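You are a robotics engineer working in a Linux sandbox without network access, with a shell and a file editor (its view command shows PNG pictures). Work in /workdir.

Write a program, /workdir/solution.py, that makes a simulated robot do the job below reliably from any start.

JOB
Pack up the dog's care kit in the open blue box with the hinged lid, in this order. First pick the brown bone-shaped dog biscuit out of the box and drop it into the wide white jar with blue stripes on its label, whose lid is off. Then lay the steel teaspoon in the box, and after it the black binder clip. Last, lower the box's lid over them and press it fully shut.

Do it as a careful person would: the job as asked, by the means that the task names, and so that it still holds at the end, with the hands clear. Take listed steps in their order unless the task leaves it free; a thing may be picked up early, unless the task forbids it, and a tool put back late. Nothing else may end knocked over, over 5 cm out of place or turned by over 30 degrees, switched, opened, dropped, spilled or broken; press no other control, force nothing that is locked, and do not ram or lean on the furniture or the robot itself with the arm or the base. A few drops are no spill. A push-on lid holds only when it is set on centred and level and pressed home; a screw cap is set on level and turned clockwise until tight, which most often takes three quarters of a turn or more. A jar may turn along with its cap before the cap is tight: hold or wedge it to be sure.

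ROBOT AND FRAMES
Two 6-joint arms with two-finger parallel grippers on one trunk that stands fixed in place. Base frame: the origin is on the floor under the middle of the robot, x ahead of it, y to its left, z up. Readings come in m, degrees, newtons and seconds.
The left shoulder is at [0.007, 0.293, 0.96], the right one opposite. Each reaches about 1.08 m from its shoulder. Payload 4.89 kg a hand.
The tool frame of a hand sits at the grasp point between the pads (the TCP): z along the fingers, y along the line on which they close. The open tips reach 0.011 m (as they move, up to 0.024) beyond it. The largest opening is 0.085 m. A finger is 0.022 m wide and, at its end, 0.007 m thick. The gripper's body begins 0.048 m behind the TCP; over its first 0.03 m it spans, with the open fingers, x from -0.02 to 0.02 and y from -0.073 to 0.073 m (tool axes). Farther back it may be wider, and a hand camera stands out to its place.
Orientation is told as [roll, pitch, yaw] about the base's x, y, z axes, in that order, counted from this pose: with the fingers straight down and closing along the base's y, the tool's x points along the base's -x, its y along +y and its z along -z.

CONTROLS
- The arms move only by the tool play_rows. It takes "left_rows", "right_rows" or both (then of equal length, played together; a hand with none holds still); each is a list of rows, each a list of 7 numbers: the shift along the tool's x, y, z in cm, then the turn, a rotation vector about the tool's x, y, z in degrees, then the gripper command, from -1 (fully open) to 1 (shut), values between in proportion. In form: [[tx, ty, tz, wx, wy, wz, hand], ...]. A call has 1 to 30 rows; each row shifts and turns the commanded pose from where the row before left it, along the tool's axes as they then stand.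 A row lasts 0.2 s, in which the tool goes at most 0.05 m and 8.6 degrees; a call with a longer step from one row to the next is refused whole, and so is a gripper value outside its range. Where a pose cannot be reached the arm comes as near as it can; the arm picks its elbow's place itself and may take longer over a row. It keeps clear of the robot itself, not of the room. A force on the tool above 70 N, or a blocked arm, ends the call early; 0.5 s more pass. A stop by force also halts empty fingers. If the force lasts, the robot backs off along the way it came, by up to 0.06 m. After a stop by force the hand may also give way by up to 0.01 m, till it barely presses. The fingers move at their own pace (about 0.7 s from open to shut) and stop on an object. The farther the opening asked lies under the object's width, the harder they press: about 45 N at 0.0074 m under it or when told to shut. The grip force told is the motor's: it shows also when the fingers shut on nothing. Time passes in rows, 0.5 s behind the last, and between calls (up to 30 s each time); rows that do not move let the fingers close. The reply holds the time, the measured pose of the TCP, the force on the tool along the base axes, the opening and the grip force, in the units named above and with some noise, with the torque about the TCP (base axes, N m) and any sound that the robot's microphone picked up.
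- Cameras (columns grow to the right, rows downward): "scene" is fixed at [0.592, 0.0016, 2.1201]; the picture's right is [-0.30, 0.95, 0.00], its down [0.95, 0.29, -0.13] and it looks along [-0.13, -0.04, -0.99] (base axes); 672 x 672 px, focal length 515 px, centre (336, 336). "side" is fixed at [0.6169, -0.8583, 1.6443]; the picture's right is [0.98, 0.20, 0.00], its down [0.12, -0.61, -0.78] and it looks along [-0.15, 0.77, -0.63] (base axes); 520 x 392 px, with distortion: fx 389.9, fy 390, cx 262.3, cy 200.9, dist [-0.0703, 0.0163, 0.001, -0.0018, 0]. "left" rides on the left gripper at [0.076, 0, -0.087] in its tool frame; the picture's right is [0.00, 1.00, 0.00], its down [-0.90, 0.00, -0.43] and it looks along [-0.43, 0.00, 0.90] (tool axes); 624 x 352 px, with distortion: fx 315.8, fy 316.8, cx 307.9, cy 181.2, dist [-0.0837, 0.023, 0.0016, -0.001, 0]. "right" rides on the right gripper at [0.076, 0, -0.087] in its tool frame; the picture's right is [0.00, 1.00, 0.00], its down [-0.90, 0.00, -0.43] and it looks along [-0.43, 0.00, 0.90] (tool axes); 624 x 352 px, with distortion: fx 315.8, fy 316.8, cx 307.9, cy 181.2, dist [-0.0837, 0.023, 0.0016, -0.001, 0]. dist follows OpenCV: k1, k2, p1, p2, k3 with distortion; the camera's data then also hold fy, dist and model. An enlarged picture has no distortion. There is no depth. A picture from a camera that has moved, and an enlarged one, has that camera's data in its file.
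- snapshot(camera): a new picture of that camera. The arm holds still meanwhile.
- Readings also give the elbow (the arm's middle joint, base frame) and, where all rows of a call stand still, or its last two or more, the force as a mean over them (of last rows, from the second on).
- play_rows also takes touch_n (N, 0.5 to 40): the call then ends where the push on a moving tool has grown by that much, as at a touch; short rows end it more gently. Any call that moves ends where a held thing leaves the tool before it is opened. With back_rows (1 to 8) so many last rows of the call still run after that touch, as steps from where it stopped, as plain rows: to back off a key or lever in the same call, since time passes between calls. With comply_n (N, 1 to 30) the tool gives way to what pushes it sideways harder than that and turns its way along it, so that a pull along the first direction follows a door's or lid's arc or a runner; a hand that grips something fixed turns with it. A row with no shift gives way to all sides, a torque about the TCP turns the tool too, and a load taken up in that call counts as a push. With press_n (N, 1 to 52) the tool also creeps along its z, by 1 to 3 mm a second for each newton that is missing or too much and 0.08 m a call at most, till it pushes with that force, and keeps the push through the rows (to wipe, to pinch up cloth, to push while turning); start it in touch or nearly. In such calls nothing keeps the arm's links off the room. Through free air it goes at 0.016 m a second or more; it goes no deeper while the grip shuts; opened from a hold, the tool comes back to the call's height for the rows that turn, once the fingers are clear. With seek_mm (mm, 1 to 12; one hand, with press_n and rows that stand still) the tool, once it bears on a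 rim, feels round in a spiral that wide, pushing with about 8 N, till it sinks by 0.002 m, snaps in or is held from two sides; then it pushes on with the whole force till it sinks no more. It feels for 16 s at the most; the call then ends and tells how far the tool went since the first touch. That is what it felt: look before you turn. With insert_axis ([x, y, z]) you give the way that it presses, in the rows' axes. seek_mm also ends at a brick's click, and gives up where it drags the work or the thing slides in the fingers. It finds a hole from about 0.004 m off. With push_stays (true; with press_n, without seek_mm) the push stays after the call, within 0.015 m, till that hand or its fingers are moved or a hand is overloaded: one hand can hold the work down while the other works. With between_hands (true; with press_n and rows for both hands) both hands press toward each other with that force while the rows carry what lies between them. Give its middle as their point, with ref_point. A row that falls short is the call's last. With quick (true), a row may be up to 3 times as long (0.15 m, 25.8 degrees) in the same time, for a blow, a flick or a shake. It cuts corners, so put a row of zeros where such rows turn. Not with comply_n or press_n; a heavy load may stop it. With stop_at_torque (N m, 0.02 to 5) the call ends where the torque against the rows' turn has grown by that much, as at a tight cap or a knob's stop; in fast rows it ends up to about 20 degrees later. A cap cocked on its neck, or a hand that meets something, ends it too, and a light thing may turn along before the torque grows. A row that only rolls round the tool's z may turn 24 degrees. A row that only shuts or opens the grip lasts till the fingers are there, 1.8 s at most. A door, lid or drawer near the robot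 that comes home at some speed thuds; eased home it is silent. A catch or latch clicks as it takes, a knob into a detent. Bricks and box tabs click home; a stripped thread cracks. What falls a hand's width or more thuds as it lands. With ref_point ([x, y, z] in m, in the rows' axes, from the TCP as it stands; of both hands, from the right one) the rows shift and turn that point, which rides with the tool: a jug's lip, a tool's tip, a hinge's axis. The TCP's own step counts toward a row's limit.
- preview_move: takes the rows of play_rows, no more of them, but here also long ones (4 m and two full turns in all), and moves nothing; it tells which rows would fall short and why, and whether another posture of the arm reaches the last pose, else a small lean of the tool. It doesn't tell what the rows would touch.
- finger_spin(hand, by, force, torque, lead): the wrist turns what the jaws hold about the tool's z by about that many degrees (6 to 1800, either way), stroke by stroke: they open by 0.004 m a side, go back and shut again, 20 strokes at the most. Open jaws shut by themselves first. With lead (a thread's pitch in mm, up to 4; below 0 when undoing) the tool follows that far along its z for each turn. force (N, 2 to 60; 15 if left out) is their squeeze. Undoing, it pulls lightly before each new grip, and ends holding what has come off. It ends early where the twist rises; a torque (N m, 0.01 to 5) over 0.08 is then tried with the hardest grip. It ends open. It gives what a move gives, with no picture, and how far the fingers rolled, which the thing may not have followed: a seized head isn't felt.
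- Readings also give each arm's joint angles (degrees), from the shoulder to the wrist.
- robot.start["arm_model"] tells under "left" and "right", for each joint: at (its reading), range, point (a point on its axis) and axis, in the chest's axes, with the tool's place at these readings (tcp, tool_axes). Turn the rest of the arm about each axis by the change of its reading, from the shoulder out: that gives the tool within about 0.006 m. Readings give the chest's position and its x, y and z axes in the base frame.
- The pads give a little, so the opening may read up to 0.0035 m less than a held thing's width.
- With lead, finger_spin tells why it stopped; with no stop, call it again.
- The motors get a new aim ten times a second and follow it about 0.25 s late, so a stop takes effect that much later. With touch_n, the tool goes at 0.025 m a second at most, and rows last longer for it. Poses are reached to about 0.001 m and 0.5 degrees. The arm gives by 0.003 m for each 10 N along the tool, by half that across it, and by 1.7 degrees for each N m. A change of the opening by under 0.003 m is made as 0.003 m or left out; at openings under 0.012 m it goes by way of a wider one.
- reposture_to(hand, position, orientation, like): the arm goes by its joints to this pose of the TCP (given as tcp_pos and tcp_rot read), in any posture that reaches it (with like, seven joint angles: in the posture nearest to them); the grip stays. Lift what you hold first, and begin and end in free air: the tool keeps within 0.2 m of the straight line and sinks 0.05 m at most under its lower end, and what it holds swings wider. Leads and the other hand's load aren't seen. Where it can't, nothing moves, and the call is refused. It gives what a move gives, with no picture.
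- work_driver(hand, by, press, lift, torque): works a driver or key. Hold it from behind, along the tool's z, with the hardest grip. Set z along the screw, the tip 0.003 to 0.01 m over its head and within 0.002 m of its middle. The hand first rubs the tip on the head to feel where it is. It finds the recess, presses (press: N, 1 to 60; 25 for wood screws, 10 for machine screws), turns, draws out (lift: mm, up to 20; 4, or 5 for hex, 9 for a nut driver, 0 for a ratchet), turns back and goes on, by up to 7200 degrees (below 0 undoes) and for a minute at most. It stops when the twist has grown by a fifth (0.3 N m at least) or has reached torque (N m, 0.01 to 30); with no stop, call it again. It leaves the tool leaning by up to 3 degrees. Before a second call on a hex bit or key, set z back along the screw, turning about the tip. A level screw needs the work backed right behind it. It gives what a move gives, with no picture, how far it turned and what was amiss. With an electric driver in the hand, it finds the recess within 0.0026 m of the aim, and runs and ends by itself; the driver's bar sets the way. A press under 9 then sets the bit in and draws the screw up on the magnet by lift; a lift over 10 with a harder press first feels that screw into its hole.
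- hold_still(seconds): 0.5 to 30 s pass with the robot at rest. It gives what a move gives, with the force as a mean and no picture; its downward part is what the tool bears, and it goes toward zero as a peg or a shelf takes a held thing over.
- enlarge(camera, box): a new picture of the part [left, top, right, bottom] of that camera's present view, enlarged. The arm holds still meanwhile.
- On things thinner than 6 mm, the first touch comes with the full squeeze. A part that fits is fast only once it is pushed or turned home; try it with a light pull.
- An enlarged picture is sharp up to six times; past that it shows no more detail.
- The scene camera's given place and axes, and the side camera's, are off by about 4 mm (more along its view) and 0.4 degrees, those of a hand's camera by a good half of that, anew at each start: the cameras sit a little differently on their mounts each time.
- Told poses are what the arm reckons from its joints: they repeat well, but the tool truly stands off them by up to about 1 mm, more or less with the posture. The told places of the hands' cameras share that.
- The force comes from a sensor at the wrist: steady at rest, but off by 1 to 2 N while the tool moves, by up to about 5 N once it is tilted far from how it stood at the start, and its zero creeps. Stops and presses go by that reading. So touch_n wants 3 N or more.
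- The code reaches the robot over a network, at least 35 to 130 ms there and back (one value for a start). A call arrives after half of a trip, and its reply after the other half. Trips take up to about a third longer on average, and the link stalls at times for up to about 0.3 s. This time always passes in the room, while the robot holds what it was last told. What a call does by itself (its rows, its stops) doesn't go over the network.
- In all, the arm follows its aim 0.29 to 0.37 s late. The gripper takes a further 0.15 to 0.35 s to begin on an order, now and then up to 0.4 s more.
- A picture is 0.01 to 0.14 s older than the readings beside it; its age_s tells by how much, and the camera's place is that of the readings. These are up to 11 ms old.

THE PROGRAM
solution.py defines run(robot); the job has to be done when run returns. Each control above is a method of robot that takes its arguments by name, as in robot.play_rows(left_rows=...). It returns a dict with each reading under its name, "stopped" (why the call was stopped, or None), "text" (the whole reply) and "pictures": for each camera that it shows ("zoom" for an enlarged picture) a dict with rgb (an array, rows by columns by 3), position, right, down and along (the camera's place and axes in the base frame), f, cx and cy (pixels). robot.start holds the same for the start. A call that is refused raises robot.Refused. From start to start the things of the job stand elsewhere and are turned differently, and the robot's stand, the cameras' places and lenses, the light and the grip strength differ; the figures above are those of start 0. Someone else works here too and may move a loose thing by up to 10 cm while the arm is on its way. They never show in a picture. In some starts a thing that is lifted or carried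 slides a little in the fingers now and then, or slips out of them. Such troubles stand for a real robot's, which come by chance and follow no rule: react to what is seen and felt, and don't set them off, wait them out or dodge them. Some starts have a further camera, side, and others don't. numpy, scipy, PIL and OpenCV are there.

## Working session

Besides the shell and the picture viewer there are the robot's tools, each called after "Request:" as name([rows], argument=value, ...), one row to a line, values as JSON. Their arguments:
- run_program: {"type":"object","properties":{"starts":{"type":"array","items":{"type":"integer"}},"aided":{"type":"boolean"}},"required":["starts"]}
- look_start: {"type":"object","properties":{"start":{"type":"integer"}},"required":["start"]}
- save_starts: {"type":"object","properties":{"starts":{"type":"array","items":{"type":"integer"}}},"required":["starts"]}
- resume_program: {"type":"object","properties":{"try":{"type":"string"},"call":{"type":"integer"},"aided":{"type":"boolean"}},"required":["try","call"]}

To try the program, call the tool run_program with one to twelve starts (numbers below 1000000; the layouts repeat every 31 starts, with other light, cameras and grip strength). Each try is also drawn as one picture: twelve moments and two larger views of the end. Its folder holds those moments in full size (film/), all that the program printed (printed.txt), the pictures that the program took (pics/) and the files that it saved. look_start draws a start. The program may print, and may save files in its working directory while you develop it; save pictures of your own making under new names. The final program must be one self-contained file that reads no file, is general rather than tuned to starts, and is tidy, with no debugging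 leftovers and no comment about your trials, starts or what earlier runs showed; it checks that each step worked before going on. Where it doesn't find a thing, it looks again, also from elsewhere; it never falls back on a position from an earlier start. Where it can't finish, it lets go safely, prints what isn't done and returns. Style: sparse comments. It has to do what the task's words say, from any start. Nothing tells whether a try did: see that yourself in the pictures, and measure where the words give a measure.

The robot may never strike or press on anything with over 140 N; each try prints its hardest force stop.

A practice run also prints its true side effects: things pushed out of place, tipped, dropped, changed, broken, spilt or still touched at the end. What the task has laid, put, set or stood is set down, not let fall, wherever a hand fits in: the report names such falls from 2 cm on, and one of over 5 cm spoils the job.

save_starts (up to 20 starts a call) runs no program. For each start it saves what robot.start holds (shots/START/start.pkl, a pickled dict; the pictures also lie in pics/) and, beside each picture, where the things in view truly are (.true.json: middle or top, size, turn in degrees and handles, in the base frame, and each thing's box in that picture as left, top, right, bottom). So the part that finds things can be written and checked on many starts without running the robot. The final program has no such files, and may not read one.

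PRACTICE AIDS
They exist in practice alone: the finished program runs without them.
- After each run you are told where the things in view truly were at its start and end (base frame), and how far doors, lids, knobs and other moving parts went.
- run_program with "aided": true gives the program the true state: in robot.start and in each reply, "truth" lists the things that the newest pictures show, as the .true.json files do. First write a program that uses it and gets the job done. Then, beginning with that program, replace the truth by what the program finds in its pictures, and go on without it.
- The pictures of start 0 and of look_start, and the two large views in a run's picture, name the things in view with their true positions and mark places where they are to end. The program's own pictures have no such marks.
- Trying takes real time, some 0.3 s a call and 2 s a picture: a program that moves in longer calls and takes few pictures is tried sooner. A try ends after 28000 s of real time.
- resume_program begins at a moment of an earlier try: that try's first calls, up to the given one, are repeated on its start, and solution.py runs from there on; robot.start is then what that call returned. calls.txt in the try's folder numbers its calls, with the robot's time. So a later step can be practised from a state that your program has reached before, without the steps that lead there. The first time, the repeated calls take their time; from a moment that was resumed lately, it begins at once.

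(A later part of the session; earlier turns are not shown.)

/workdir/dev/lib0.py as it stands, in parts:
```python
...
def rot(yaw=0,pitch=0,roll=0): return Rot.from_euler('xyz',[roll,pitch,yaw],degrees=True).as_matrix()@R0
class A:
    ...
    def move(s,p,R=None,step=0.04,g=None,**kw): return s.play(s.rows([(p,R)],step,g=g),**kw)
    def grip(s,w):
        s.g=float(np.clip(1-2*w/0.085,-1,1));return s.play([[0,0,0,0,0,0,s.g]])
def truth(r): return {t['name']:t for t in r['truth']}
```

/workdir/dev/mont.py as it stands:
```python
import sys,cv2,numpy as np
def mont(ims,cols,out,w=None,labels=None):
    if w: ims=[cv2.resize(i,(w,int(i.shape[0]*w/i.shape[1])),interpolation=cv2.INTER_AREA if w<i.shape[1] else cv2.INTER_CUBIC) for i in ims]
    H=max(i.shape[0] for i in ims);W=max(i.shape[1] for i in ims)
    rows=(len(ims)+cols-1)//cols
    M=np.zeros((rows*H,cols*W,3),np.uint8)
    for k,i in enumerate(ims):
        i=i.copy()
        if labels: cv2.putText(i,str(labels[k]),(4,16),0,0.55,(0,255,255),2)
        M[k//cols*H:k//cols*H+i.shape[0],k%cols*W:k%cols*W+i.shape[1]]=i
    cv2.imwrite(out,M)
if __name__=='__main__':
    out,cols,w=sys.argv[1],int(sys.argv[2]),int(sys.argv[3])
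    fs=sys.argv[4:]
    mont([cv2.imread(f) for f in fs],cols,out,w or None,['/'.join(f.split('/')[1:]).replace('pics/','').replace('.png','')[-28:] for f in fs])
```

View /workdir/runs/003_start0/film.png

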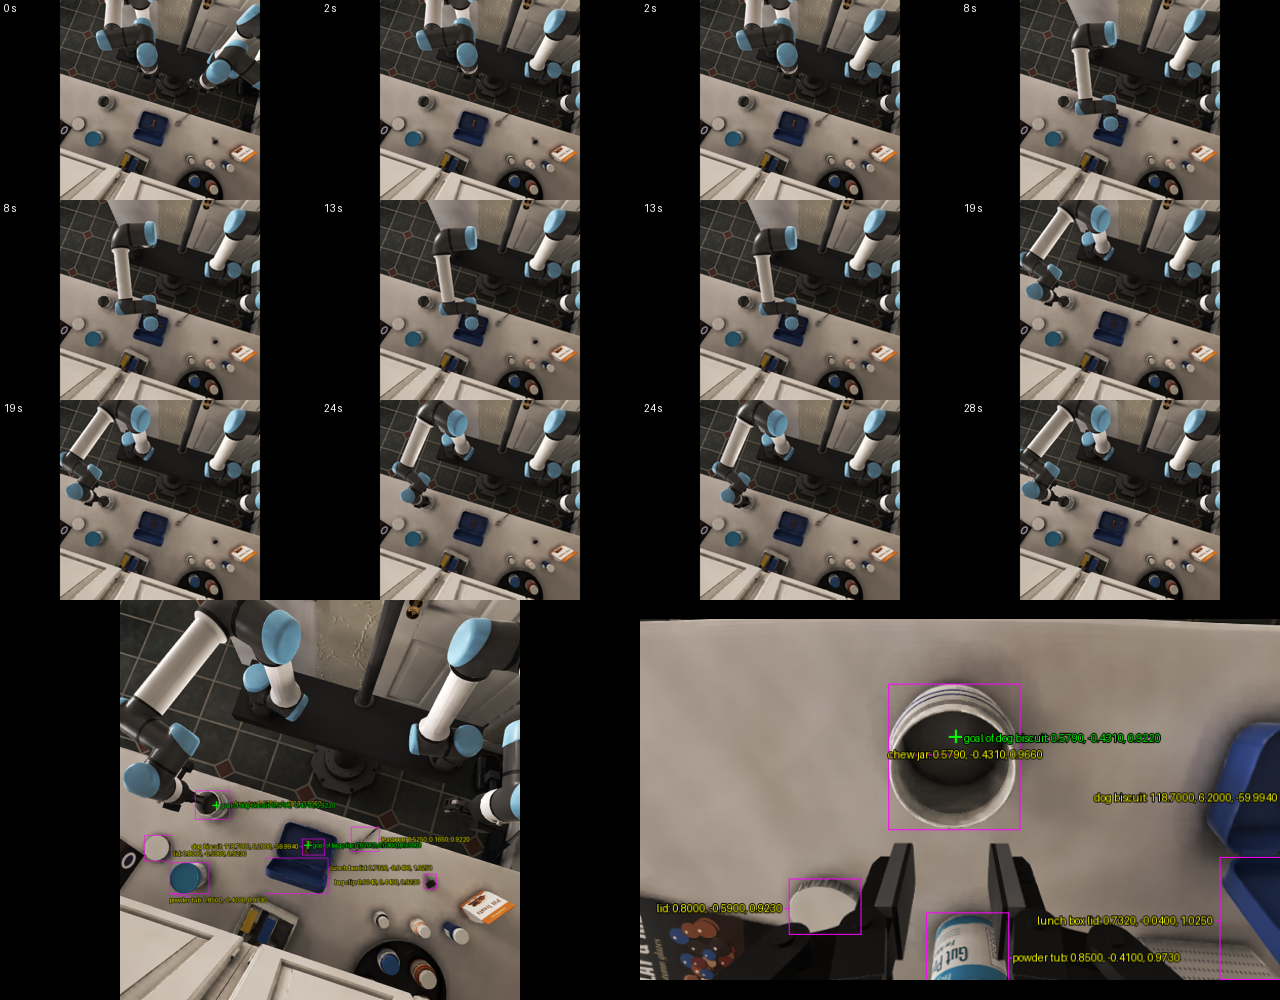

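```bash
cd /workdir; d=runs/003_start0/pics; python3 dev/mont.py /tmp/a.png 3 0 $d/{004,010,013,017,019,021,024,027,030}_right.png;  python3 dev/mont.py /tmp/b.png 2 900 $d/*zoom.png
```

```text
(no output)
```

View /tmp/a.png

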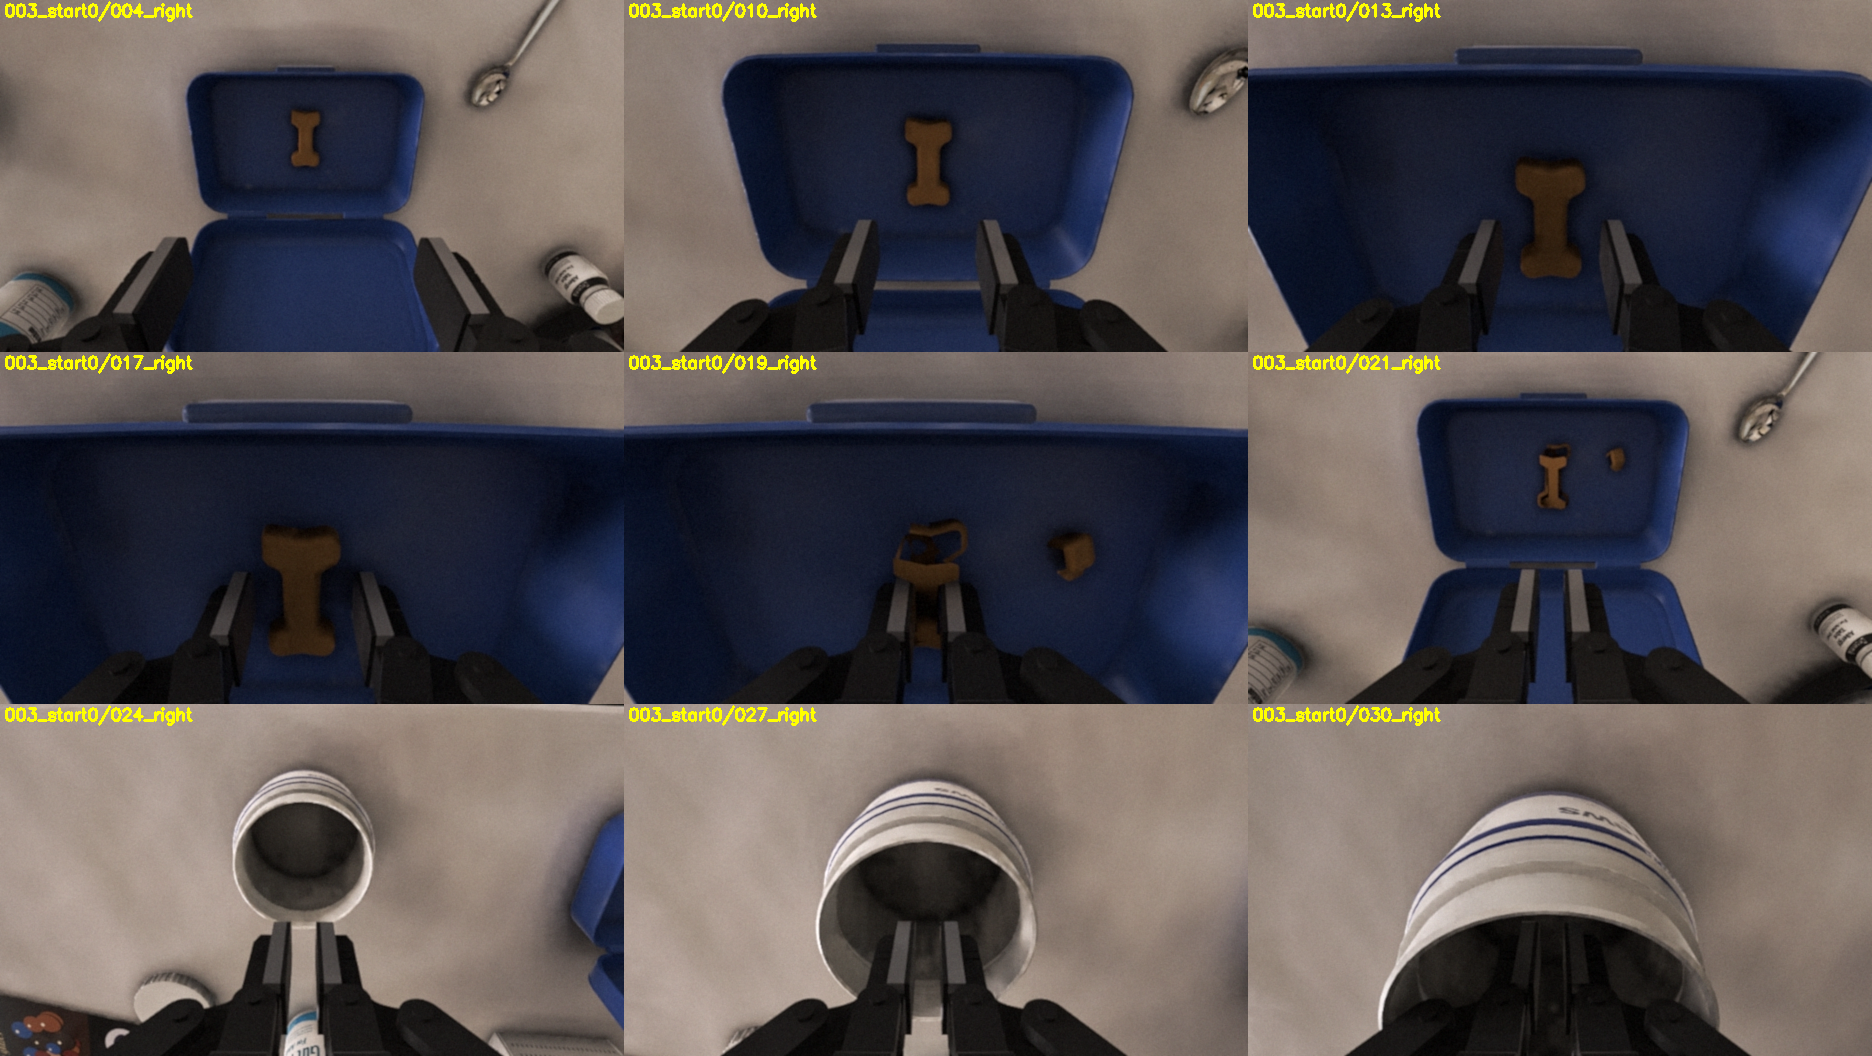

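View /tmp/b.png

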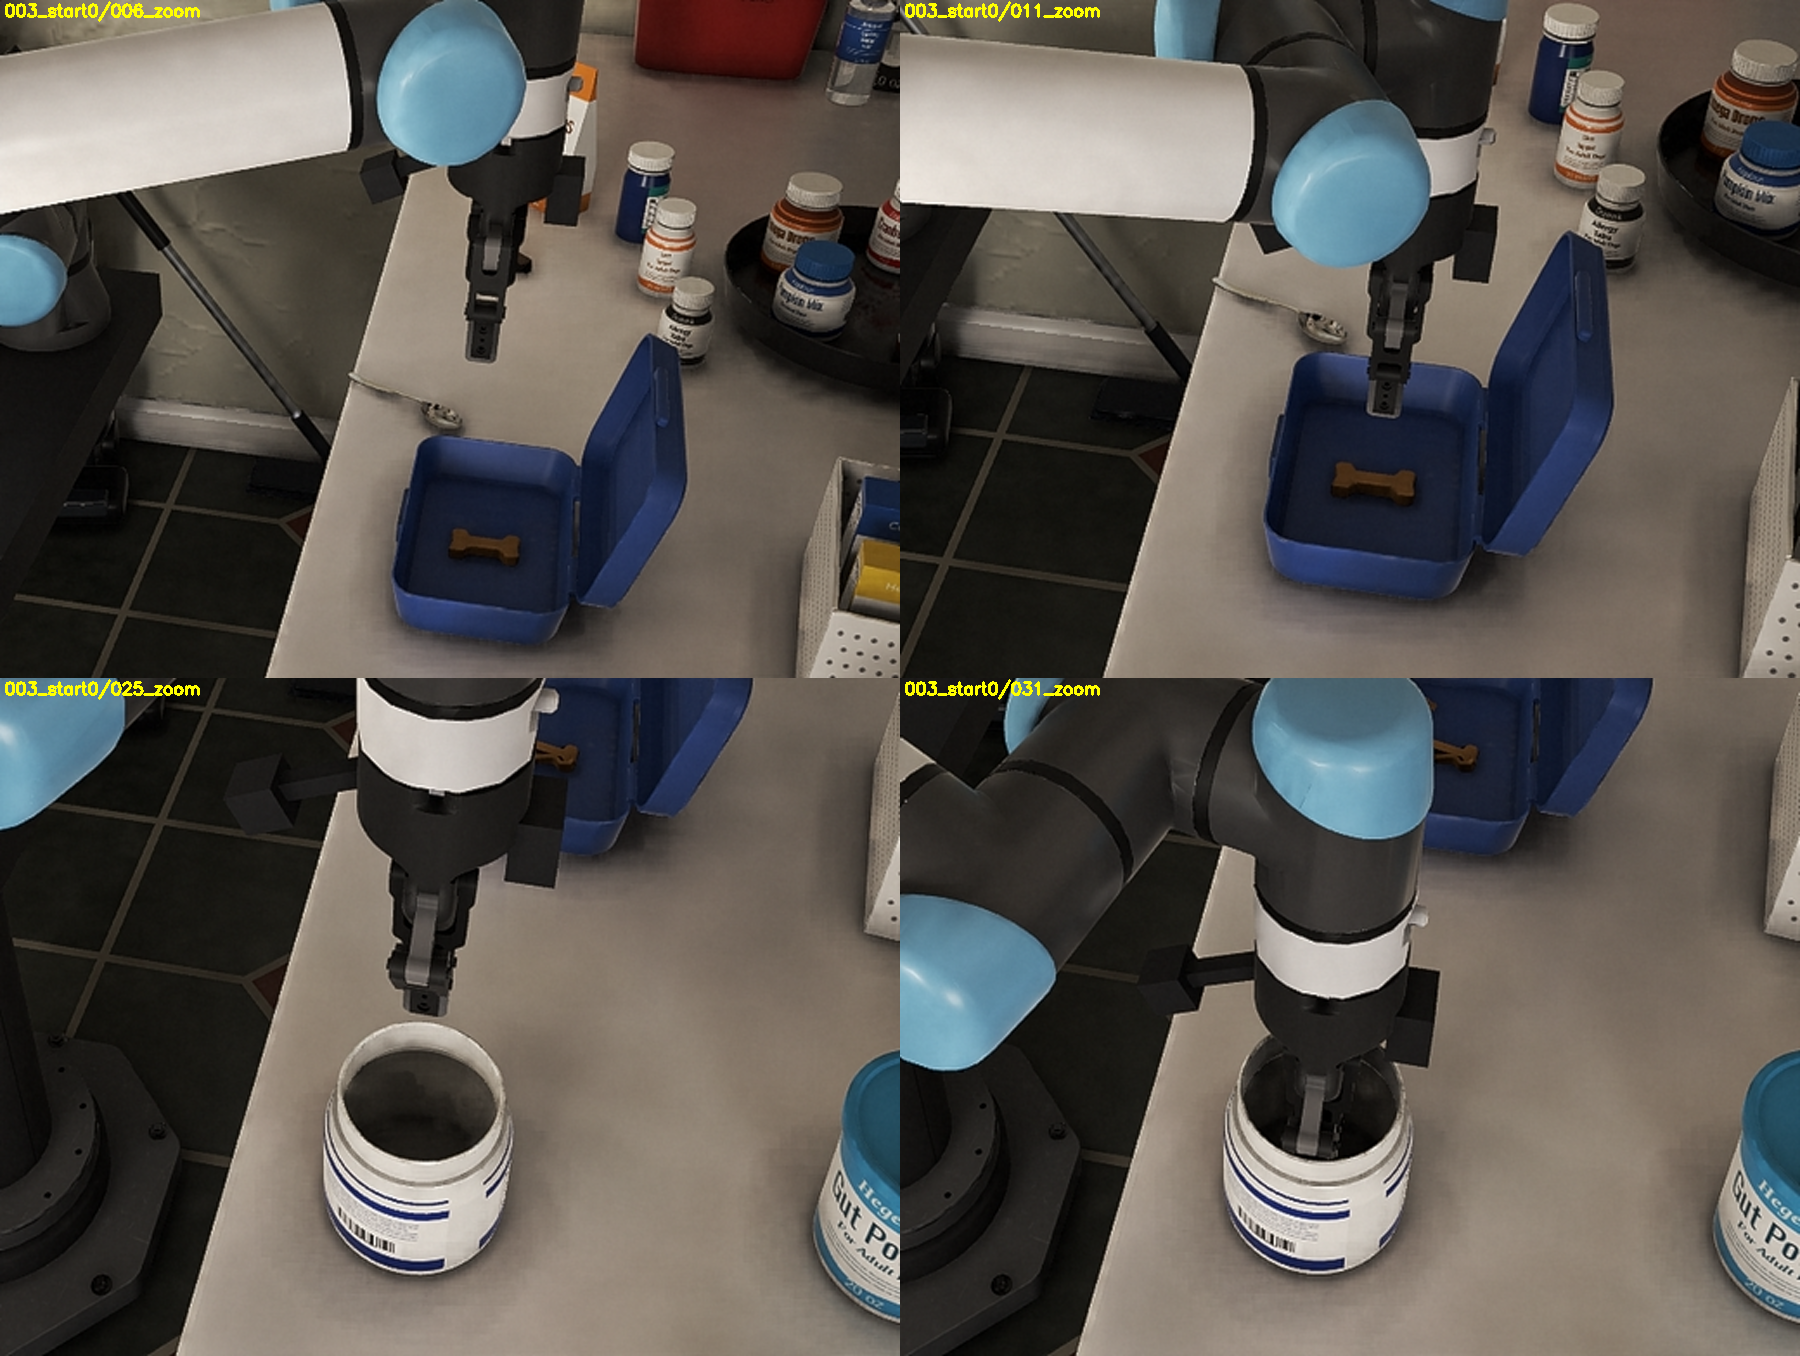

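```bash
cd /workdir; cat > dev/e2.py <<'E'
def run(robot):
    T=truth(robot.start)
    R=A(robot,'right');L=A(robot,'left')
    b=np.array(T['dog biscuit']['centre'])
    R.move([b[0],b[1],1.05],rot(),g=1-2*0.03/0.085)
    R.move([b[0],b[1],0.96],rot())
    R.move([b[0],b[1],0.945],rot())
    robot.enlarge(camera='right',box=[200,150,420,320])
    for w in [0.018,0.017,0.0165,0.016,0.0155,0.015,0.0145,0.014,0.0135,0.013,0.0125,0.012,0.0115,0.011]:
        R.grip(w+0.004)
        print('ask',w)
        r=R.grip(w)
        r=robot.hold_still(seconds=0.5); print('   ',r['right_opening'],r['right_grip_force'],r['right_contact_force'],[l for l in r['text'].split('\n') if not l.startswith(('left','right','chest','time'))])
        if r['right_grip_force']<1 and w<0.013: break
    robot.snapshot(camera='right')
E
cat dev/lib0.py dev/e2.py > solution.py
```

```text
(no output)
```

Request:
run_program(starts=[0,1,2,3], aided=true)

```text
start 0: the program ran to its end; ended at 50 s after 38 calls; force stops 0; side effects: biscuit broken; picture: runs/004_start0/film.png
truly, at the start (base frame, m): dog biscuit middle [0.62, -0.04, 0.925], turned 0.0 degrees; chew jar middle [0.579, -0.431, 0.966], turned -141.0 degrees; teaspoon middle [0.525, 0.165, 0.922], turned -32.0 degrees; lunch box top [0.62, -0.04, 0.919], turned -90.0 degrees; bag clip middle [0.604, 0.44, 0.923], turned 136.0 degrees; lunch box lid middle [0.732, -0.04, 1.025], turned to 105.0 degrees (shut 0.0, open 105.0)
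truly, at the end (base frame, m): dog biscuit middle [118.7, 6.2, -59.994], turned 0.0 degrees; chew jar middle [0.579, -0.431, 0.966], turned -141.0 degrees; teaspoon middle [0.525, 0.165, 0.922], turned -32.0 degrees; lunch box top [0.62, -0.04, 0.919], turned -90.0 degrees; bag clip middle [0.604, 0.44, 0.923], turned 136.0 degrees; lunch box lid middle [0.732, -0.04, 1.025], turned to 105.0 degrees (shut 0.0, open 105.0); lunch box middle [0.62, -0.04, 0.936], turned -90.0 degrees; pill drawer middle [0.703, -0.025, 0.75], slid to 0.0 (shut 0.0, open 0.41); gauze box middle [0.922, -0.08, 0.989], turned -6.0 degrees; flea tabs box middle [0.911, -0.144, 0.986], turned -7.0 degrees; supplement bottle middle [0.79, 0.3, 0.957], turned -20.0 degrees; paw balm tube middle [0.986, -0.148, 0.989], turned -11.0 degrees; medicine basket middle [1.003, -0.1, 0.97], turned -8.0 degrees; ear wipes jar middle [1.019, -0.073, 0.994], turned -11.0 degrees; powder tub middle [0.85, -0.41, 0.973], turned -30.0 degrees; supplement bottle middle [1.046, -0.152, 0.981], turned -4.0 degrees
truly, parts that move: lunch box lid turns from 0 (shut) to 105 (open) degrees: 105 at the start, 105 to 105 on the way, 105 at the end; pill drawer slides from 0 (shut) to 410 (open) mm: 0 at the start, 0 to 0 on the way, 0 at the end
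, 0.4] T [0.01, -0.02, 0.02] op 0.0208 0.1 None None []
ask 0.0165
right 16.1 [0.6194, -0.0406, 0.9452] [0.0, 0.2, 0.0] F [-0.2, -0.2, 0.4] T [0.03, -0.04, 0.0] op 0.0168 0.0 None None []
    0.0168 0.2 [0.2, 0.1, 0.6] []
right 18.7 [0.6194, -0.0406, 0.9452] [0.0, 0.2, 0.0] F [0.0, 0.1, 0.7] T [-0.02, 0.0, 0.0] op 0.0196 0.0 None None []
ask 0.016
right 20.2 [0.6194, -0.0406, 0.9452] [0.0, 0.2, 0.0] F [-0.1, 0.1, 0.3] T [-0.02, 0.0, 0.01] op 0.0156 0.1 None None []
    0.0156 0.0 [0.2, -0.5, 0.4] []
right 22.9 [0.6194, -0.0406, 0.9452] [0.0, 0.2, 0.0] F [0.2, 0.1, 0.4] T [-0.04, 0.03, 0.0] op 0.0196 0.0 None None []
ask 0.0155
right 24.2 [0.6194, -0.0406, 0.9452] [0.0, 0.2, 0.0] F [0.2, 0.1, 0.5] T [-0.02, 0.02, 0.01] op 0.0156 0.0 None None []
    0.0156 0.1 [-0.1, 0.2, 0.3] []
right 26.8 [0.6194, -0.0406, 0.9452] [0.0, 0.2, 0.0] F [0.1, 0.0, 0.5] T [0.0, 0.01, 0.0] op 0.0187 0.1 None None []
ask 0.015
right 28.4 [0.6194, -0.0406, 0.9452] [0.0, 0.2, 0.0] F [0.0, 0.1, 0.5] T [-0.03, 0.0, 0.0] op 0.0149 0.1 None None []
    0.0149 0.1 [-0.6, -0.3, 0.9] []
right 31.0 [0.6194, -0.0406, 0.9452] [0.0, 0.2, 0.0] F [-0.1, 0.1, 0.7] T [-0.02, -0.02, 0.01] op 0.0187 0.0 None None []
ask 0.0145
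right 32.3 [0.6194, -0.0406, 0.9452] [0.0, 0.2, 0.0] F [-0.2, 0.0, 0.6] T [-0.01, -0.03, 0.0] op 0.0149 0.1 None None []
    0.0149 0.0 [-0.1, 0.2, 1.0] []
right 34.9 [0.6194, -0.0406, 0.9452] [0.0, 0.2, 0.0] F [0.0, 0.0, 0.4] T [0.0, 0.0, 0.0] op 0.0175 0.0 None None []
ask 0.014
right 36.5 [0.6194, -0.0406, 0.9452] [0.0, 0.2, 0.0] F [0.1, -0.1, 0.4] T [0.01, 0.01, 0.0] op 0.0137 0.0 None None []
    0.0137 0.0 [-0.1, -0.2, 0.9] []
right 39.1 [0.6194, -0.0406, 0.9452] [0.0, 0.2, 0.0] F [0.3, -0.2, 0.3] T [0.03, 0.04, 0.01] op 0.0175 0.0 None None []
ask 0.0135
right 40.4 [0.6194, -0.0406, 0.9452] [0.0, 0.2, 0.0] F [-0.1, 0.2, 0.3] T [-0.03, -0.02, 0.0] op 0.0137 0.1 None None []
    0.0137 0.0 [0.1, 0.1, 0.4] []
right 43.1 [0.6194, -0.0406, 0.9452] [0.0, 0.2, 0.0] F [-0.1, -0.1, 0.4] T [0.01, -0.02, 0.01] op 0.0168 0.0 None None []
ask 0.013
right 44.6 [0.6194, -0.0406, 0.9452] [0.0, 0.2, 0.0] F [-0.1, 0.1, 0.3] T [-0.02, -0.01, 0.01] op 0.0127 0.0 None None []
    0.0127 0.0 [0.2, -0.3, 0.4] []
right 47.2 [0.6194, -0.0406, 0.9452] [0.0, 0.2, 0.0] F [0.1, -0.2, 0.5] T [0.03, 0.01, 0.01] op 0.0168 0.0 None None []
ask 0.0125
right 48.6 [0.6194, -0.0406, 0.9452] [0.0, 0.2, 0.0] F [0.3, 0.0, 0.4] T [0.0, 0.04, 0.01] op 0.0127 0.0 None None []
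    0.0127 0.0 [0.1, -0.3, 0.7] []

start 1: the program ran to its end; ended at 47 s after 38 calls; force stops 0; side effects: none; picture: runs/004_start1/film.png
truly, at the start (base frame, m): dog biscuit middle [0.57, -0.09, 0.925], turned 0.0 degrees; chew jar middle [0.481, -0.339, 0.966], turned -118.0 degrees; teaspoon middle [0.652, 0.11, 0.922], turned -81.0 degrees; lunch box top [0.57, -0.09, 0.919], turned -90.0 degrees; bag clip middle [0.586, 0.261, 0.923], turned 81.0 degrees; lunch box lid middle [0.682, -0.09, 1.025], turned to 105.0 degrees (shut 0.0, open 105.0); lunch box middle [0.57, -0.09, 0.936], turned -90.0 degrees
truly, at the end (base frame, m): dog biscuit middle [0.592, -0.147, 0.925], turned -2.0 degrees; chew jar middle [0.481, -0.339, 0.966], turned -118.0 degrees; teaspoon middle [0.652, 0.11, 0.922], turned -81.0 degrees; lunch box top [0.57, -0.09, 0.919], turned -90.0 degrees; bag clip middle [0.586, 0.261, 0.923], turned 81.0 degrees; lunch box lid middle [0.682, -0.09, 1.025], turned to 105.0 degrees (shut 0.0, open 105.0); lunch box middle [0.57, -0.09, 0.937], turned -90.0 degrees; pill drawer middle [0.653, -0.075, 0.75], slid to 0.0 (shut 0.0, open 0.41); gauze box middle [0.872, -0.13, 0.989], turned -6.0 degrees; flea tabs box middle [0.861, -0.194, 0.986], turned -7.0 degrees; supplement bottle middle [0.74, 0.25, 0.957], turned -20.0 degrees; paw balm tube middle [0.936, -0.198, 0.989], turned -11.0 degrees; medicine basket middle [0.953, -0.15, 0.97], turned -8.0 degrees; ear wipes jar middle [0.969, -0.123, 0.994], turned -11.0 degrees; powder tub middle [0.8, -0.46, 0.973], turned -30.0 degrees; supplement bottle middle [0.996, -0.202, 0.981], turned -4.0 degrees
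truly, parts that move: lunch box lid turns from 0 (shut) to 105 (open) degrees: 105 at the start, 105 to 105 on the way, 105 at the end; pill drawer slides from 0 (shut) to 410 (open) mm: 0 at the start, 0 to 0 on the way, 0 at the end
 0.0205 0.0 None None []
ask 0.0165
right 15.0 [0.5694, -0.0905, 0.945] [-0.3, -0.2, 0.0] F [0.3, 0.0, 0.2] T [0.0, 0.04, 0.02] op 0.0163 0.0 None None []
    0.0163 0.1 [0.5, -0.1, 0.0] []
right 17.6 [0.5694, -0.0905, 0.945] [-0.3, -0.2, 0.0] F [0.3, 0.0, -0.1] T [0.01, 0.05, 0.03] op 0.0198 0.1 None None []
ask 0.016
right 19.1 [0.5694, -0.0905, 0.945] [-0.3, -0.2, 0.0] F [0.3, -0.1, -0.1] T [0.02, 0.04, 0.03] op 0.0156 0.0 None None []
    0.0156 0.1 [0.5, 0.2, -0.1] []
right 21.7 [0.5694, -0.0905, 0.945] [-0.3, -0.2, 0.0] F [0.5, 0.0, 0.0] T [0.01, 0.07, 0.02] op 0.0198 0.2 None None []
ask 0.0155
right 23.0 [0.5694, -0.0905, 0.945] [-0.3, -0.2, 0.0] F [0.5, -0.3, -0.1] T [0.04, 0.07, 0.03] op 0.0156 0.1 None None []
    0.0156 0.0 [0.5, -0.2, 0.0] []
right 25.6 [0.5694, -0.0905, 0.945] [-0.3, -0.2, 0.0] F [0.5, -0.2, 0.0] T [0.03, 0.07, 0.02] op 0.0198 0.0 None None []
ask 0.015
right 26.7 [0.5694, -0.0905, 0.945] [-0.3, -0.2, 0.0] F [0.3, -0.3, -0.1] T [0.05, 0.06, 0.03] op 0.0144 0.0 None None []
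    0.0144 0.1 [0.4, -0.1, -0.2] []
right 29.1 [0.5694, -0.0905, 0.945] [-0.3, -0.2, 0.0] F [0.3, -0.2, 0.0] T [0.03, 0.05, 0.02] op 0.0182 0.1 None None []
ask 0.0145
right 30.6 [0.5694, -0.0905, 0.945] [-0.3, -0.2, 0.0] F [0.3, -0.3, -0.1] T [0.05, 0.04, 0.02] op 0.0144 0.0 None None []
    0.0144 0.1 [0.3, 0.0, 0.1] []
right 33.2 [0.5694, -0.0905, 0.945] [-0.3, -0.2, 0.0] F [0.4, -0.2, -0.1] T [0.02, 0.06, 0.02] op 0.0182 0.1 None None []
ask 0.014
right 34.3 [0.5694, -0.0905, 0.945] [-0.3, -0.2, 0.0] F [0.2, -0.2, -0.1] T [0.03, 0.04, 0.02] op 0.0144 0.1 None None []
    0.0144 0.0 [0.4, -0.1, -0.2] []
right 36.9 [0.5694, -0.0905, 0.945] [-0.3, -0.2, 0.0] F [0.3, -0.2, -0.1] T [0.03, 0.05, 0.03] op 0.0175 0.0 None None []
ask 0.0135
right 38.2 [0.5694, -0.0905, 0.945] [-0.3, -0.2, 0.0] F [0.4, -0.1, -0.1] T [0.01, 0.06, 0.03] op 0.0137 0.1 None None []
    0.0137 0.0 [0.4, -0.1, 0.0] []
right 40.8 [0.5694, -0.0905, 0.945] [-0.3, -0.2, 0.0] F [0.3, -0.3, -0.1] T [0.04, 0.06, 0.03] op 0.0175 0.1 None None []
ask 0.013
right 42.1 [0.5694, -0.0905, 0.945] [-0.3, -0.2, 0.0] F [0.3, 0.0, -0.1] T [0.0, 0.05, 0.03] op 0.0125 0.1 None None []
    0.0125 0.1 [0.4, -0.1, -0.2] []
right 44.7 [0.5694, -0.0905, 0.945] [-0.3, -0.2, 0.0] F [0.6, -0.1, -0.2] T [0.02, 0.09, 0.03] op 0.0163 0.1 None None []
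ask 0.0125
right 46.0 [0.5694, -0.0905, 0.9449] [-0.3, -0.2, 0.0] F [0.5, 0.0, 0.0] T [0.0, 0.08, 0.03] op 0.0125 0.1 None None []
    0.0125 0.0 [0.5, -0.1, -0.2] []

start 2: the program ran to its end; ended at 50 s after 38 calls; force stops 0; side effects: biscuit broken; picture: runs/004_start2/film.png
truly, at the start (base frame, m): dog biscuit middle [0.62, -0.04, 0.925], turned 0.0 degrees; chew jar middle [0.627, -0.244, 0.966], turned -101.0 degrees; teaspoon middle [0.682, 0.179, 0.922], turned 168.0 degrees; lunch box top [0.62, -0.04, 0.919], turned -90.0 degrees; bag clip middle [0.509, 0.371, 0.923], turned 128.0 degrees; lunch box lid middle [0.732, -0.04, 1.025], turned to 105.0 degrees (shut 0.0, open 105.0)
truly, at the end (base frame, m): dog biscuit middle [118.7, 6.2, -59.994], turned -1.0 degrees; chew jar middle [0.627, -0.244, 0.966], turned -101.0 degrees; teaspoon middle [0.682, 0.179, 0.922], turned 168.0 degrees; lunch box top [0.62, -0.04, 0.919], turned -90.0 degrees; bag clip middle [0.509, 0.371, 0.923], turned 128.0 degrees; lunch box lid middle [0.732, -0.04, 1.025], turned to 105.0 degrees (shut 0.0, open 105.0); lunch box middle [0.62, -0.04, 0.936], turned -90.0 degrees; pill drawer middle [0.703, -0.025, 0.75], slid to 0.0 (shut 0.0, open 0.41); gauze box middle [0.922, -0.08, 0.989], turned -6.0 degrees; flea tabs box middle [0.911, -0.144, 0.986], turned -7.0 degrees; supplement bottle middle [0.79, 0.3, 0.957], turned -20.0 degrees; paw balm tube middle [0.986, -0.148, 0.989], turned -11.0 degrees; medicine basket middle [1.003, -0.1, 0.97], turned -8.0 degrees; ear wipes jar middle [1.019, -0.073, 0.994], turned -11.0 degrees; powder tub middle [0.85, -0.41, 0.973], turned -30.0 degrees; supplement bottle middle [1.046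, -0.152, 0.981], turned -4.0 degrees
truly, parts that move: lunch box lid turns from 0 (shut) to 105 (open) degrees: 105 at the start, 105 to 105 on the way, 105 at the end; pill drawer slides from 0 (shut) to 410 (open) mm: 0 at the start, 0 to 0 on the way, 0 at the end

ask 0.0165
right 16.3 [0.6197, -0.0403, 0.9449] [-0.3, 0.0, -0.4] F [0.1, 0.0, 0.0] T [0.0, 0.01, -0.01] op 0.016 0.1 None None []
    0.016 0.1 [-0.1, -0.2, -0.2] []
right 19.0 [0.6197, -0.0403, 0.9449] [-0.3, 0.0, -0.4] F [0.3, 0.0, -0.3] T [-0.01, 0.03, 0.0] op 0.0199 0.1 None None []
ask 0.016
right 20.1 [0.6197, -0.0403, 0.9449] [-0.3, 0.0, -0.4] F [-0.1, -0.2, 0.0] T [0.03, -0.02, 0.0] op 0.016 0.1 None None []
    0.016 0.0 [-0.2, 0.0, 0.2] []
right 22.8 [0.6197, -0.0403, 0.9449] [-0.3, 0.0, -0.4] F [0.0, -0.4, -0.1] T [0.06, 0.0, -0.01] op 0.0191 0.1 None None []
ask 0.0155
right 24.4 [0.6197, -0.0403, 0.9449] [-0.3, 0.0, -0.4] F [-0.1, -0.2, 0.2] T [0.03, -0.02, -0.01] op 0.0151 0.0 None None []
    0.0151 0.1 [0.1, -0.1, 0.0] []
right 27.1 [0.6197, -0.0403, 0.9449] [-0.3, 0.0, -0.4] F [-0.2, -0.2, 0.0] T [0.02, -0.03, 0.0] op 0.0191 0.1 None None []
ask 0.015
right 28.4 [0.6197, -0.0403, 0.9449] [-0.3, 0.0, -0.4] F [-0.1, -0.2, 0.2] T [0.03, -0.03, 0.0] op 0.0151 0.0 None None []
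    0.0151 0.2 [-0.3, -0.3, 0.0] []
right 31.1 [0.6197, -0.0403, 0.9449] [-0.3, 0.0, -0.4] F [0.0, -0.2, -0.1] T [0.02, 0.0, 0.0] op 0.0181 0.1 None None []
ask 0.0145
right 32.7 [0.6197, -0.0403, 0.9449] [-0.3, 0.0, -0.4] F [0.2, -0.1, -0.1] T [0.02, 0.03, -0.01] op 0.0141 0.0 None None []
    0.0141 0.0 [0.0, -0.3, 0.0] []
right 35.4 [0.6197, -0.0403, 0.9449] [-0.3, 0.0, -0.4] F [0.0, -0.2, -0.2] T [0.03, -0.01, 0.0] op 0.0181 0.1 None None []
ask 0.014
right 36.5 [0.6197, -0.0403, 0.9449] [-0.3, 0.0, -0.4] F [0.0, 0.1, 0.0] T [-0.02, 0.01, 0.0] op 0.0141 0.1 None None []
    0.0141 0.0 [0.1, -0.2, -0.2] []
right 39.2 [0.6197, -0.0403, 0.9449] [-0.3, 0.0, -0.4] F [0.0, 0.0, 0.0] T [-0.01, 0.0, -0.01] op 0.0172 0.0 None None []
ask 0.0135
right 40.8 [0.6197, -0.0403, 0.9449] [-0.3, 0.0, -0.4] F [-0.1, -0.3, 0.2] T [0.05, -0.02, 0.0] op 0.0132 0.1 None None []
    0.0132 0.2 [0.2, -0.4, 0.1] []
right 43.5 [0.6197, -0.0403, 0.9449] [-0.3, 0.0, -0.4] F [-0.1, -0.1, -0.1] T [0.02, -0.02, -0.01] op 0.0172 0.1 None None []
ask 0.013
right 44.6 [0.6197, -0.0403, 0.9449] [-0.3, 0.0, -0.4] F [0.0, -0.2, -0.1] T [0.03, -0.01, 0.0] op 0.0132 0.1 None None []
    0.0132 0.0 [-0.2, -0.3, -0.1] []
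right 47.3 [0.6197, -0.0403, 0.9449] [-0.3, 0.0, -0.4] F [0.1, 0.1, 0.0] T [-0.01, 0.01, -0.01] op 0.016 0.0 None None []
ask 0.0125
right 48.9 [0.6197, -0.0403, 0.9449] [-0.3, 0.0, -0.4] F [-0.2, 0.0, 0.1] T [-0.01, -0.03, 0.0] op 0.012 0.1 None None []
    0.012 0.2 [-0.3, -0.4, 0.1] []

start 3: the program ran to its end; ended at 52 s after 38 calls; force stops 0; side effects: biscuit broken; picture: runs/004_start3/film.png
truly, at the start (base frame, m): dog biscuit middle [0.62, 0.01, 0.925], turned 0.0 degrees; chew jar middle [0.654, -0.277, 0.966], turned -115.0 degrees; teaspoon middle [0.59, 0.192, 0.922], turned 41.0 degrees; lunch box top [0.62, 0.01, 0.919], turned -90.0 degrees; bag clip middle [0.654, 0.308, 0.923], turned -20.0 degrees; lunch box lid middle [0.732, 0.01, 1.025], turned to 105.0 degrees (shut 0.0, open 105.0); supplement bottle middle [0.79, 0.35, 0.957], turned -20.0 degrees; lunch box middle [0.62, 0.01, 0.936], turned -90.0 degrees; supplement bottle middle [0.775, 0.49, 0.965], turned -10.0 degrees
truly, at the end (base frame, m): dog biscuit middle [118.7, 6.25, -59.994], turned 0.0 degrees; chew jar middle [0.654, -0.277, 0.966], turned -115.0 degrees; teaspoon middle [0.59, 0.192, 0.922], turned 41.0 degrees; lunch box top [0.62, 0.01, 0.919], turned -90.0 degrees; bag clip middle [0.654, 0.308, 0.923], turned -20.0 degrees; lunch box lid middle [0.732, 0.01, 1.025], turned to 105.0 degrees (shut 0.0, open 105.0); lunch box middle [0.62, 0.01, 0.936], turned -90.0 degrees; pill drawer middle [0.703, 0.025, 0.75], slid to 0.0 (shut 0.0, open 0.41); gauze box middle [0.922, -0.03, 0.989], turned -6.0 degrees; flea tabs box middle [0.911, -0.094, 0.986], turned -7.0 degrees; supplement bottle middle [0.79, 0.35, 0.957], turned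 -20.0 degrees; paw balm tube middle [0.986, -0.098, 0.989], turned -11.0 degrees; medicine basket middle [1.003, -0.05, 0.97], turned -8.0 degrees; ear wipes jar middle [1.019, -0.023, 0.994], turned -11.0 degrees; powder tub middle [0.85, -0.36, 0.973], turned -30.0 degrees; supplement bottle middle [1.046, -0.102, 0.981], turned -4.0 degrees
truly, parts that move: lunch box lid turns from 0 (shut) to 105 (open) degrees: 105 at the start, 105 to 105 on the way, 105 at the end; pill drawer slides from 0 (shut) to 410 (open) mm: 0 at the start, 0 to 0 on the way, 0 at the end
62, 0.0107, 0.9451] [0.0, 0.0, 0.0] F [0.7, -1.2, 0.4] T [0.18, 0.08, 0.01] op 0.0205 0.2 None None []
ask 0.0165
right 16.6 [0.62, 0.0107, 0.9451] [0.0, 0.0, 0.0] F [0.6, -1.2, 0.2] T [0.17, 0.07, 0.01] op 0.0163 0.0 None None []
    0.0163 0.0 [0.6, -1.1, 0.3] []
right 19.3 [0.62, 0.0107, 0.9451] [0.0, 0.0, 0.0] F [0.6, -1.1, 0.2] T [0.15, 0.07, 0.01] op 0.0205 0.1 None None []
ask 0.016
right 20.7 [0.62, 0.0107, 0.9451] [0.0, 0.0, 0.0] F [0.8, -0.9, 0.4] T [0.13, 0.09, 0.01] op 0.0163 0.0 None None []
    0.0163 0.2 [0.6, -1.0, 0.2] []
right 23.5 [0.62, 0.0107, 0.9451] [0.0, 0.0, 0.0] F [0.7, -1.1, 0.5] T [0.16, 0.08, 0.01] op 0.0194 0.0 None None []
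ask 0.0155
right 25.1 [0.62, 0.0107, 0.9451] [0.0, 0.0, 0.0] F [0.7, -1.0, 0.4] T [0.15, 0.09, 0.01] op 0.0152 0.0 None None []
    0.0152 0.0 [0.6, -1.2, 0.2] []
right 27.9 [0.62, 0.0107, 0.9451] [0.0, 0.0, 0.0] F [0.6, -0.9, 0.6] T [0.13, 0.07, 0.02] op 0.0194 0.1 None None []
ask 0.015
right 29.3 [0.62, 0.0107, 0.9451] [0.0, 0.0, 0.0] F [0.6, -1.1, 0.4] T [0.17, 0.08, 0.01] op 0.0152 0.1 None None []
    0.0152 0.0 [0.6, -1.1, 0.4] []
right 32.1 [0.62, 0.0107, 0.9451] [0.0, 0.0, 0.0] F [0.6, -1.1, 0.3] T [0.17, 0.07, 0.02] op 0.0182 0.1 None None []
ask 0.0145
right 33.8 [0.62, 0.0107, 0.9451] [0.0, 0.0, 0.0] F [0.8, -1.0, 0.3] T [0.15, 0.1, 0.02] op 0.0144 0.1 None None []
    0.0144 0.0 [0.8, -1.1, 0.3] []
right 36.5 [0.62, 0.0107, 0.9451] [0.0, 0.0, 0.0] F [0.7, -1.0, 0.3] T [0.14, 0.09, 0.01] op 0.0182 0.2 None None []
ask 0.014
right 37.7 [0.62, 0.0107, 0.9451] [0.0, 0.0, 0.0] F [0.5, -1.1, 0.2] T [0.16, 0.06, 0.01] op 0.0144 0.0 None None []
    0.0144 0.0 [0.6, -1.0, 0.3] []
right 40.5 [0.62, 0.0107, 0.9451] [0.0, 0.0, 0.0] F [0.6, -1.3, 0.2] T [0.2, 0.07, 0.02] op 0.0171 0.1 None None []
ask 0.0135
right 42.1 [0.62, 0.0107, 0.9451] [0.0, 0.0, 0.0] F [0.7, -1.1, 0.6] T [0.18, 0.09, 0.01] op 0.0133 0.1 None None []
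    0.0133 0.0 [0.6, -1.0, 0.3] []
right 44.9 [0.62, 0.0107, 0.9451] [0.0, 0.0, 0.0] F [0.6, -1.0, 0.5] T [0.14, 0.07, 0.02] op 0.0171 0.0 None None []
ask 0.013
right 46.5 [0.62, 0.0107, 0.9451] [0.0, 0.0, 0.0] F [0.6, -1.2, 0.4] T [0.18, 0.06, 0.01] op 0.0133 0.1 None None []
    0.0133 0.0 [0.7, -1.1, 0.2] []
right 49.2 [0.62, 0.0107, 0.9451] [0.0, 0.0, 0.0] F [0.4, -0.9, 0.3] T [0.13, 0.05, 0.01] op 0.0163 0.0 None None []
ask 0.0125
right 50.9 [0.62, 0.0107, 0.9451] [0.0, 0.0, 0.0] F [0.5, -1.2, 0.2] T [0.18, 0.06, 0.02] op 0.0125 0.1 None None []
    0.0125 0.1 [0.8, -1.2, 0.2] []
```

```bash
cd /workdir; for i in 0 2 3; do head -16 runs/004_start$i/printed.txt | cut -c1-200; done; python3 dev/mont.py /tmp/a.png 2 0 runs/004_start*/pics/*zoom.png runs/004_start*/pics/0[3-9]*right.png
```

```text
right 2.7 [0.6201, -0.0394, 1.0499] [-0.1, 0.3, 0.0] F [0.0, -0.3, 0.7] T [0.02, 0.0, 0.0] op 0.0295 0.1 None None []
right 4.0 [0.6204, -0.0395, 0.96] [0.1, -0.3, 0.0] F [-0.2, 0.0, 0.9] T [-0.01, -0.02, 0.02] op 0.0295 0.0 None None []
right 5.0 [0.6193, -0.0407, 0.9453] [0.0, 0.2, 0.0] F [0.2, -0.2, 0.5] T [0.03, 0.03, 0.0] op 0.0295 0.1 None None []
right 6.3 [0.6194, -0.0406, 0.9452] [0.0, 0.2, 0.0] F [-0.2, -0.1, 0.4] T [0.0, -0.02, 0.01] op 0.0216 0.2 None None []
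ask 0.018
right 7.9 [0.6194, -0.0406, 0.9452] [0.0, 0.2, 0.0] F [-0.2, -0.2, 0.6] T [0.03, -0.03, 0.01] op 0.0175 0.1 None None []
    0.0175 0.0 [0.2, -0.3, 0.2] []
right 10.5 [0.6194, -0.0406, 0.9452] [0.0, 0.2, 0.0] F [0.2, 0.0, 0.3] T [0.0, 0.02, 0.0] op 0.0208 0.1 None None []
ask 0.017
right 12.1 [0.6194, -0.0406, 0.9452] [0.0, 0.2, 0.0] F [0.3, 0.2, 0.2] T [-0.05, 0.04, 0.0] op 0.0168 0.1 None None []
    0.0168 0.0 [0.2, 0.0, 0.4] []
right 14.7 [0.6194, -0.0406, 0.9452] [0.0, 0.2, 0.0] F [-0.2, -0.2, 0.4] T [0.01, -0.02, 0.02] op 0.0208 0.1 None None []
ask 0.0165
right 16.1 [0.6194, -0.0406, 0.9452] [0.0, 0.2, 0.0] F [-0.2, -0.2, 0.4] T [0.03, -0.04, 0.0] op 0.0168 0.0 None None []
    0.0168 0.2 [0.2, 0.1, 0.6] []
right 18.7 [0.6194, -0.0406, 0.9452] [0.0, 0.2, 0.0] F [0.0, 0.1, 0.7] T [-0.02, 0.0, 0.0] op 0.0196 0.0 None None []
right 2.8 [0.6204, -0.0402, 1.0506] [0.1, 0.0, 0.1] F [0.2, 0.5, -0.3] T [-0.06, 0.01, -0.01] op 0.0304 0.1 None None []
right 4.1 [0.62, -0.0398, 0.9593] [0.2, -0.1, 0.1] F [-0.3, 0.1, -0.2] T [-0.02, -0.05, 0.0] op 0.0304 0.1 None None []
right 5.0 [0.6198, -0.0401, 0.9454] [-0.4, 0.0, -0.4] F [0.5, 0.0, 0.0] T [-0.01, 0.05, 0.0] op 0.0304 0.0 None None []
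right 6.4 [0.6197, -0.0403, 0.9449] [-0.3, 0.0, -0.4] F [-0.2, -0.3, 0.0] T [0.04, -0.03, -0.01] op 0.0212 0.0 stopped in row 1 (right hand): the held thing left the tool; the commanded pose is now th
ask 0.018
right 8.0 [0.6197, -0.0403, 0.9449] [-0.3, 0.0, -0.4] F [0.0, -0.2, 0.1] T [0.02, 0.0, 0.0] op 0.0181 0.1 None None []
    0.0181 0.0 [0.1, -0.3, -0.1] []
right 10.7 [0.6197, -0.0403, 0.9449] [-0.3, 0.0, -0.4] F [0.0, -0.2, 0.1] T [0.02, 0.0, -0.01] op 0.0212 0.0 None None []
ask 0.017
right 12.0 [0.6197, -0.0403, 0.9449] [-0.3, 0.0, -0.4] F [0.1, -0.2, -0.2] T [0.03, 0.01, 0.0] op 0.0172 0.0 None None []
    0.0172 0.1 [0.1, -0.2, 0.2] []
right 14.7 [0.6197, -0.0403, 0.9449] [-0.3, 0.0, -0.4] F [0.0, -0.2, 0.2] T [0.02, -0.01, 0.0] op 0.0199 0.1 None None []
ask 0.0165
right 16.3 [0.6197, -0.0403, 0.9449] [-0.3, 0.0, -0.4] F [0.1, 0.0, 0.0] T [0.0, 0.01, -0.01] op 0.016 0.1 None None []
    0.016 0.1 [-0.1, -0.2, -0.2] []
right 19.0 [0.6197, -0.0403, 0.9449] [-0.3, 0.0, -0.4] F [0.3, 0.0, -0.3] T [-0.01, 0.03, 0.0] op 0.0199 0.1 None None []
right 2.9 [0.6206, 0.01, 1.0491] [0.0, 0.1, 0.0] F [0.2, -0.2, -0.4] T [0.02, 0.01, -0.01] op 0.0304 0.0 None None []
right 4.3 [0.6197, 0.0096, 0.9601] [0.0, 0.0, 0.0] F [1.2, 0.3, 0.2] T [-0.03, 0.16, 0.02] op 0.0304 0.0 None None []
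right 5.2 [0.6201, 0.0102, 0.9448] [0.0, 0.0, 0.0] F [0.5, -1.1, 0.1] T [0.15, 0.05, 0.02] op 0.0304 0.1 None None []
right 6.7 [0.62, 0.0106, 0.9451] [0.0, 0.0, 0.0] F [0.7, -1.1, 0.4] T [0.16, 0.09, 0.02] op 0.0224 0.1 None None []
ask 0.018
right 7.9 [0.62, 0.0107, 0.9451] [0.0, 0.0, 0.0] F [0.8, -1.1, 0.2] T [0.16, 0.09, 0.01] op 0.0182 0.1 None None []
    0.0182 0.0 [0.7, -1.1, 0.3] []
right 10.7 [0.62, 0.0107, 0.9451] [0.0, 0.0, 0.0] F [0.5, -1.2, 0.5] T [0.18, 0.05, 0.01] op 0.0213 0.0 None None []
ask 0.017
right 12.1 [0.62, 0.0107, 0.9451] [0.0, 0.0, 0.0] F [0.5, -1.1, 0.2] T [0.17, 0.05, 0.01] op 0.0171 0.0 None None []
    0.0171 0.1 [0.7, -1.0, 0.4] []
right 14.8 [0.62, 0.0107, 0.9451] [0.0, 0.0, 0.0] F [0.7, -1.2, 0.4] T [0.18, 0.08, 0.01] op 0.0205 0.2 None None []
ask 0.0165
right 16.6 [0.62, 0.0107, 0.9451] [0.0, 0.0, 0.0] F [0.6, -1.2, 0.2] T [0.17, 0.07, 0.01] op 0.0163 0.0 None None []
    0.0163 0.0 [0.6, -1.1, 0.3] []
right 19.3 [0.62, 0.0107, 0.9451] [0.0, 0.0, 0.0] F [0.6, -1.1, 0.2] T [0.15, 0.07, 0.01] op 0.0205 0.1 None None []
```

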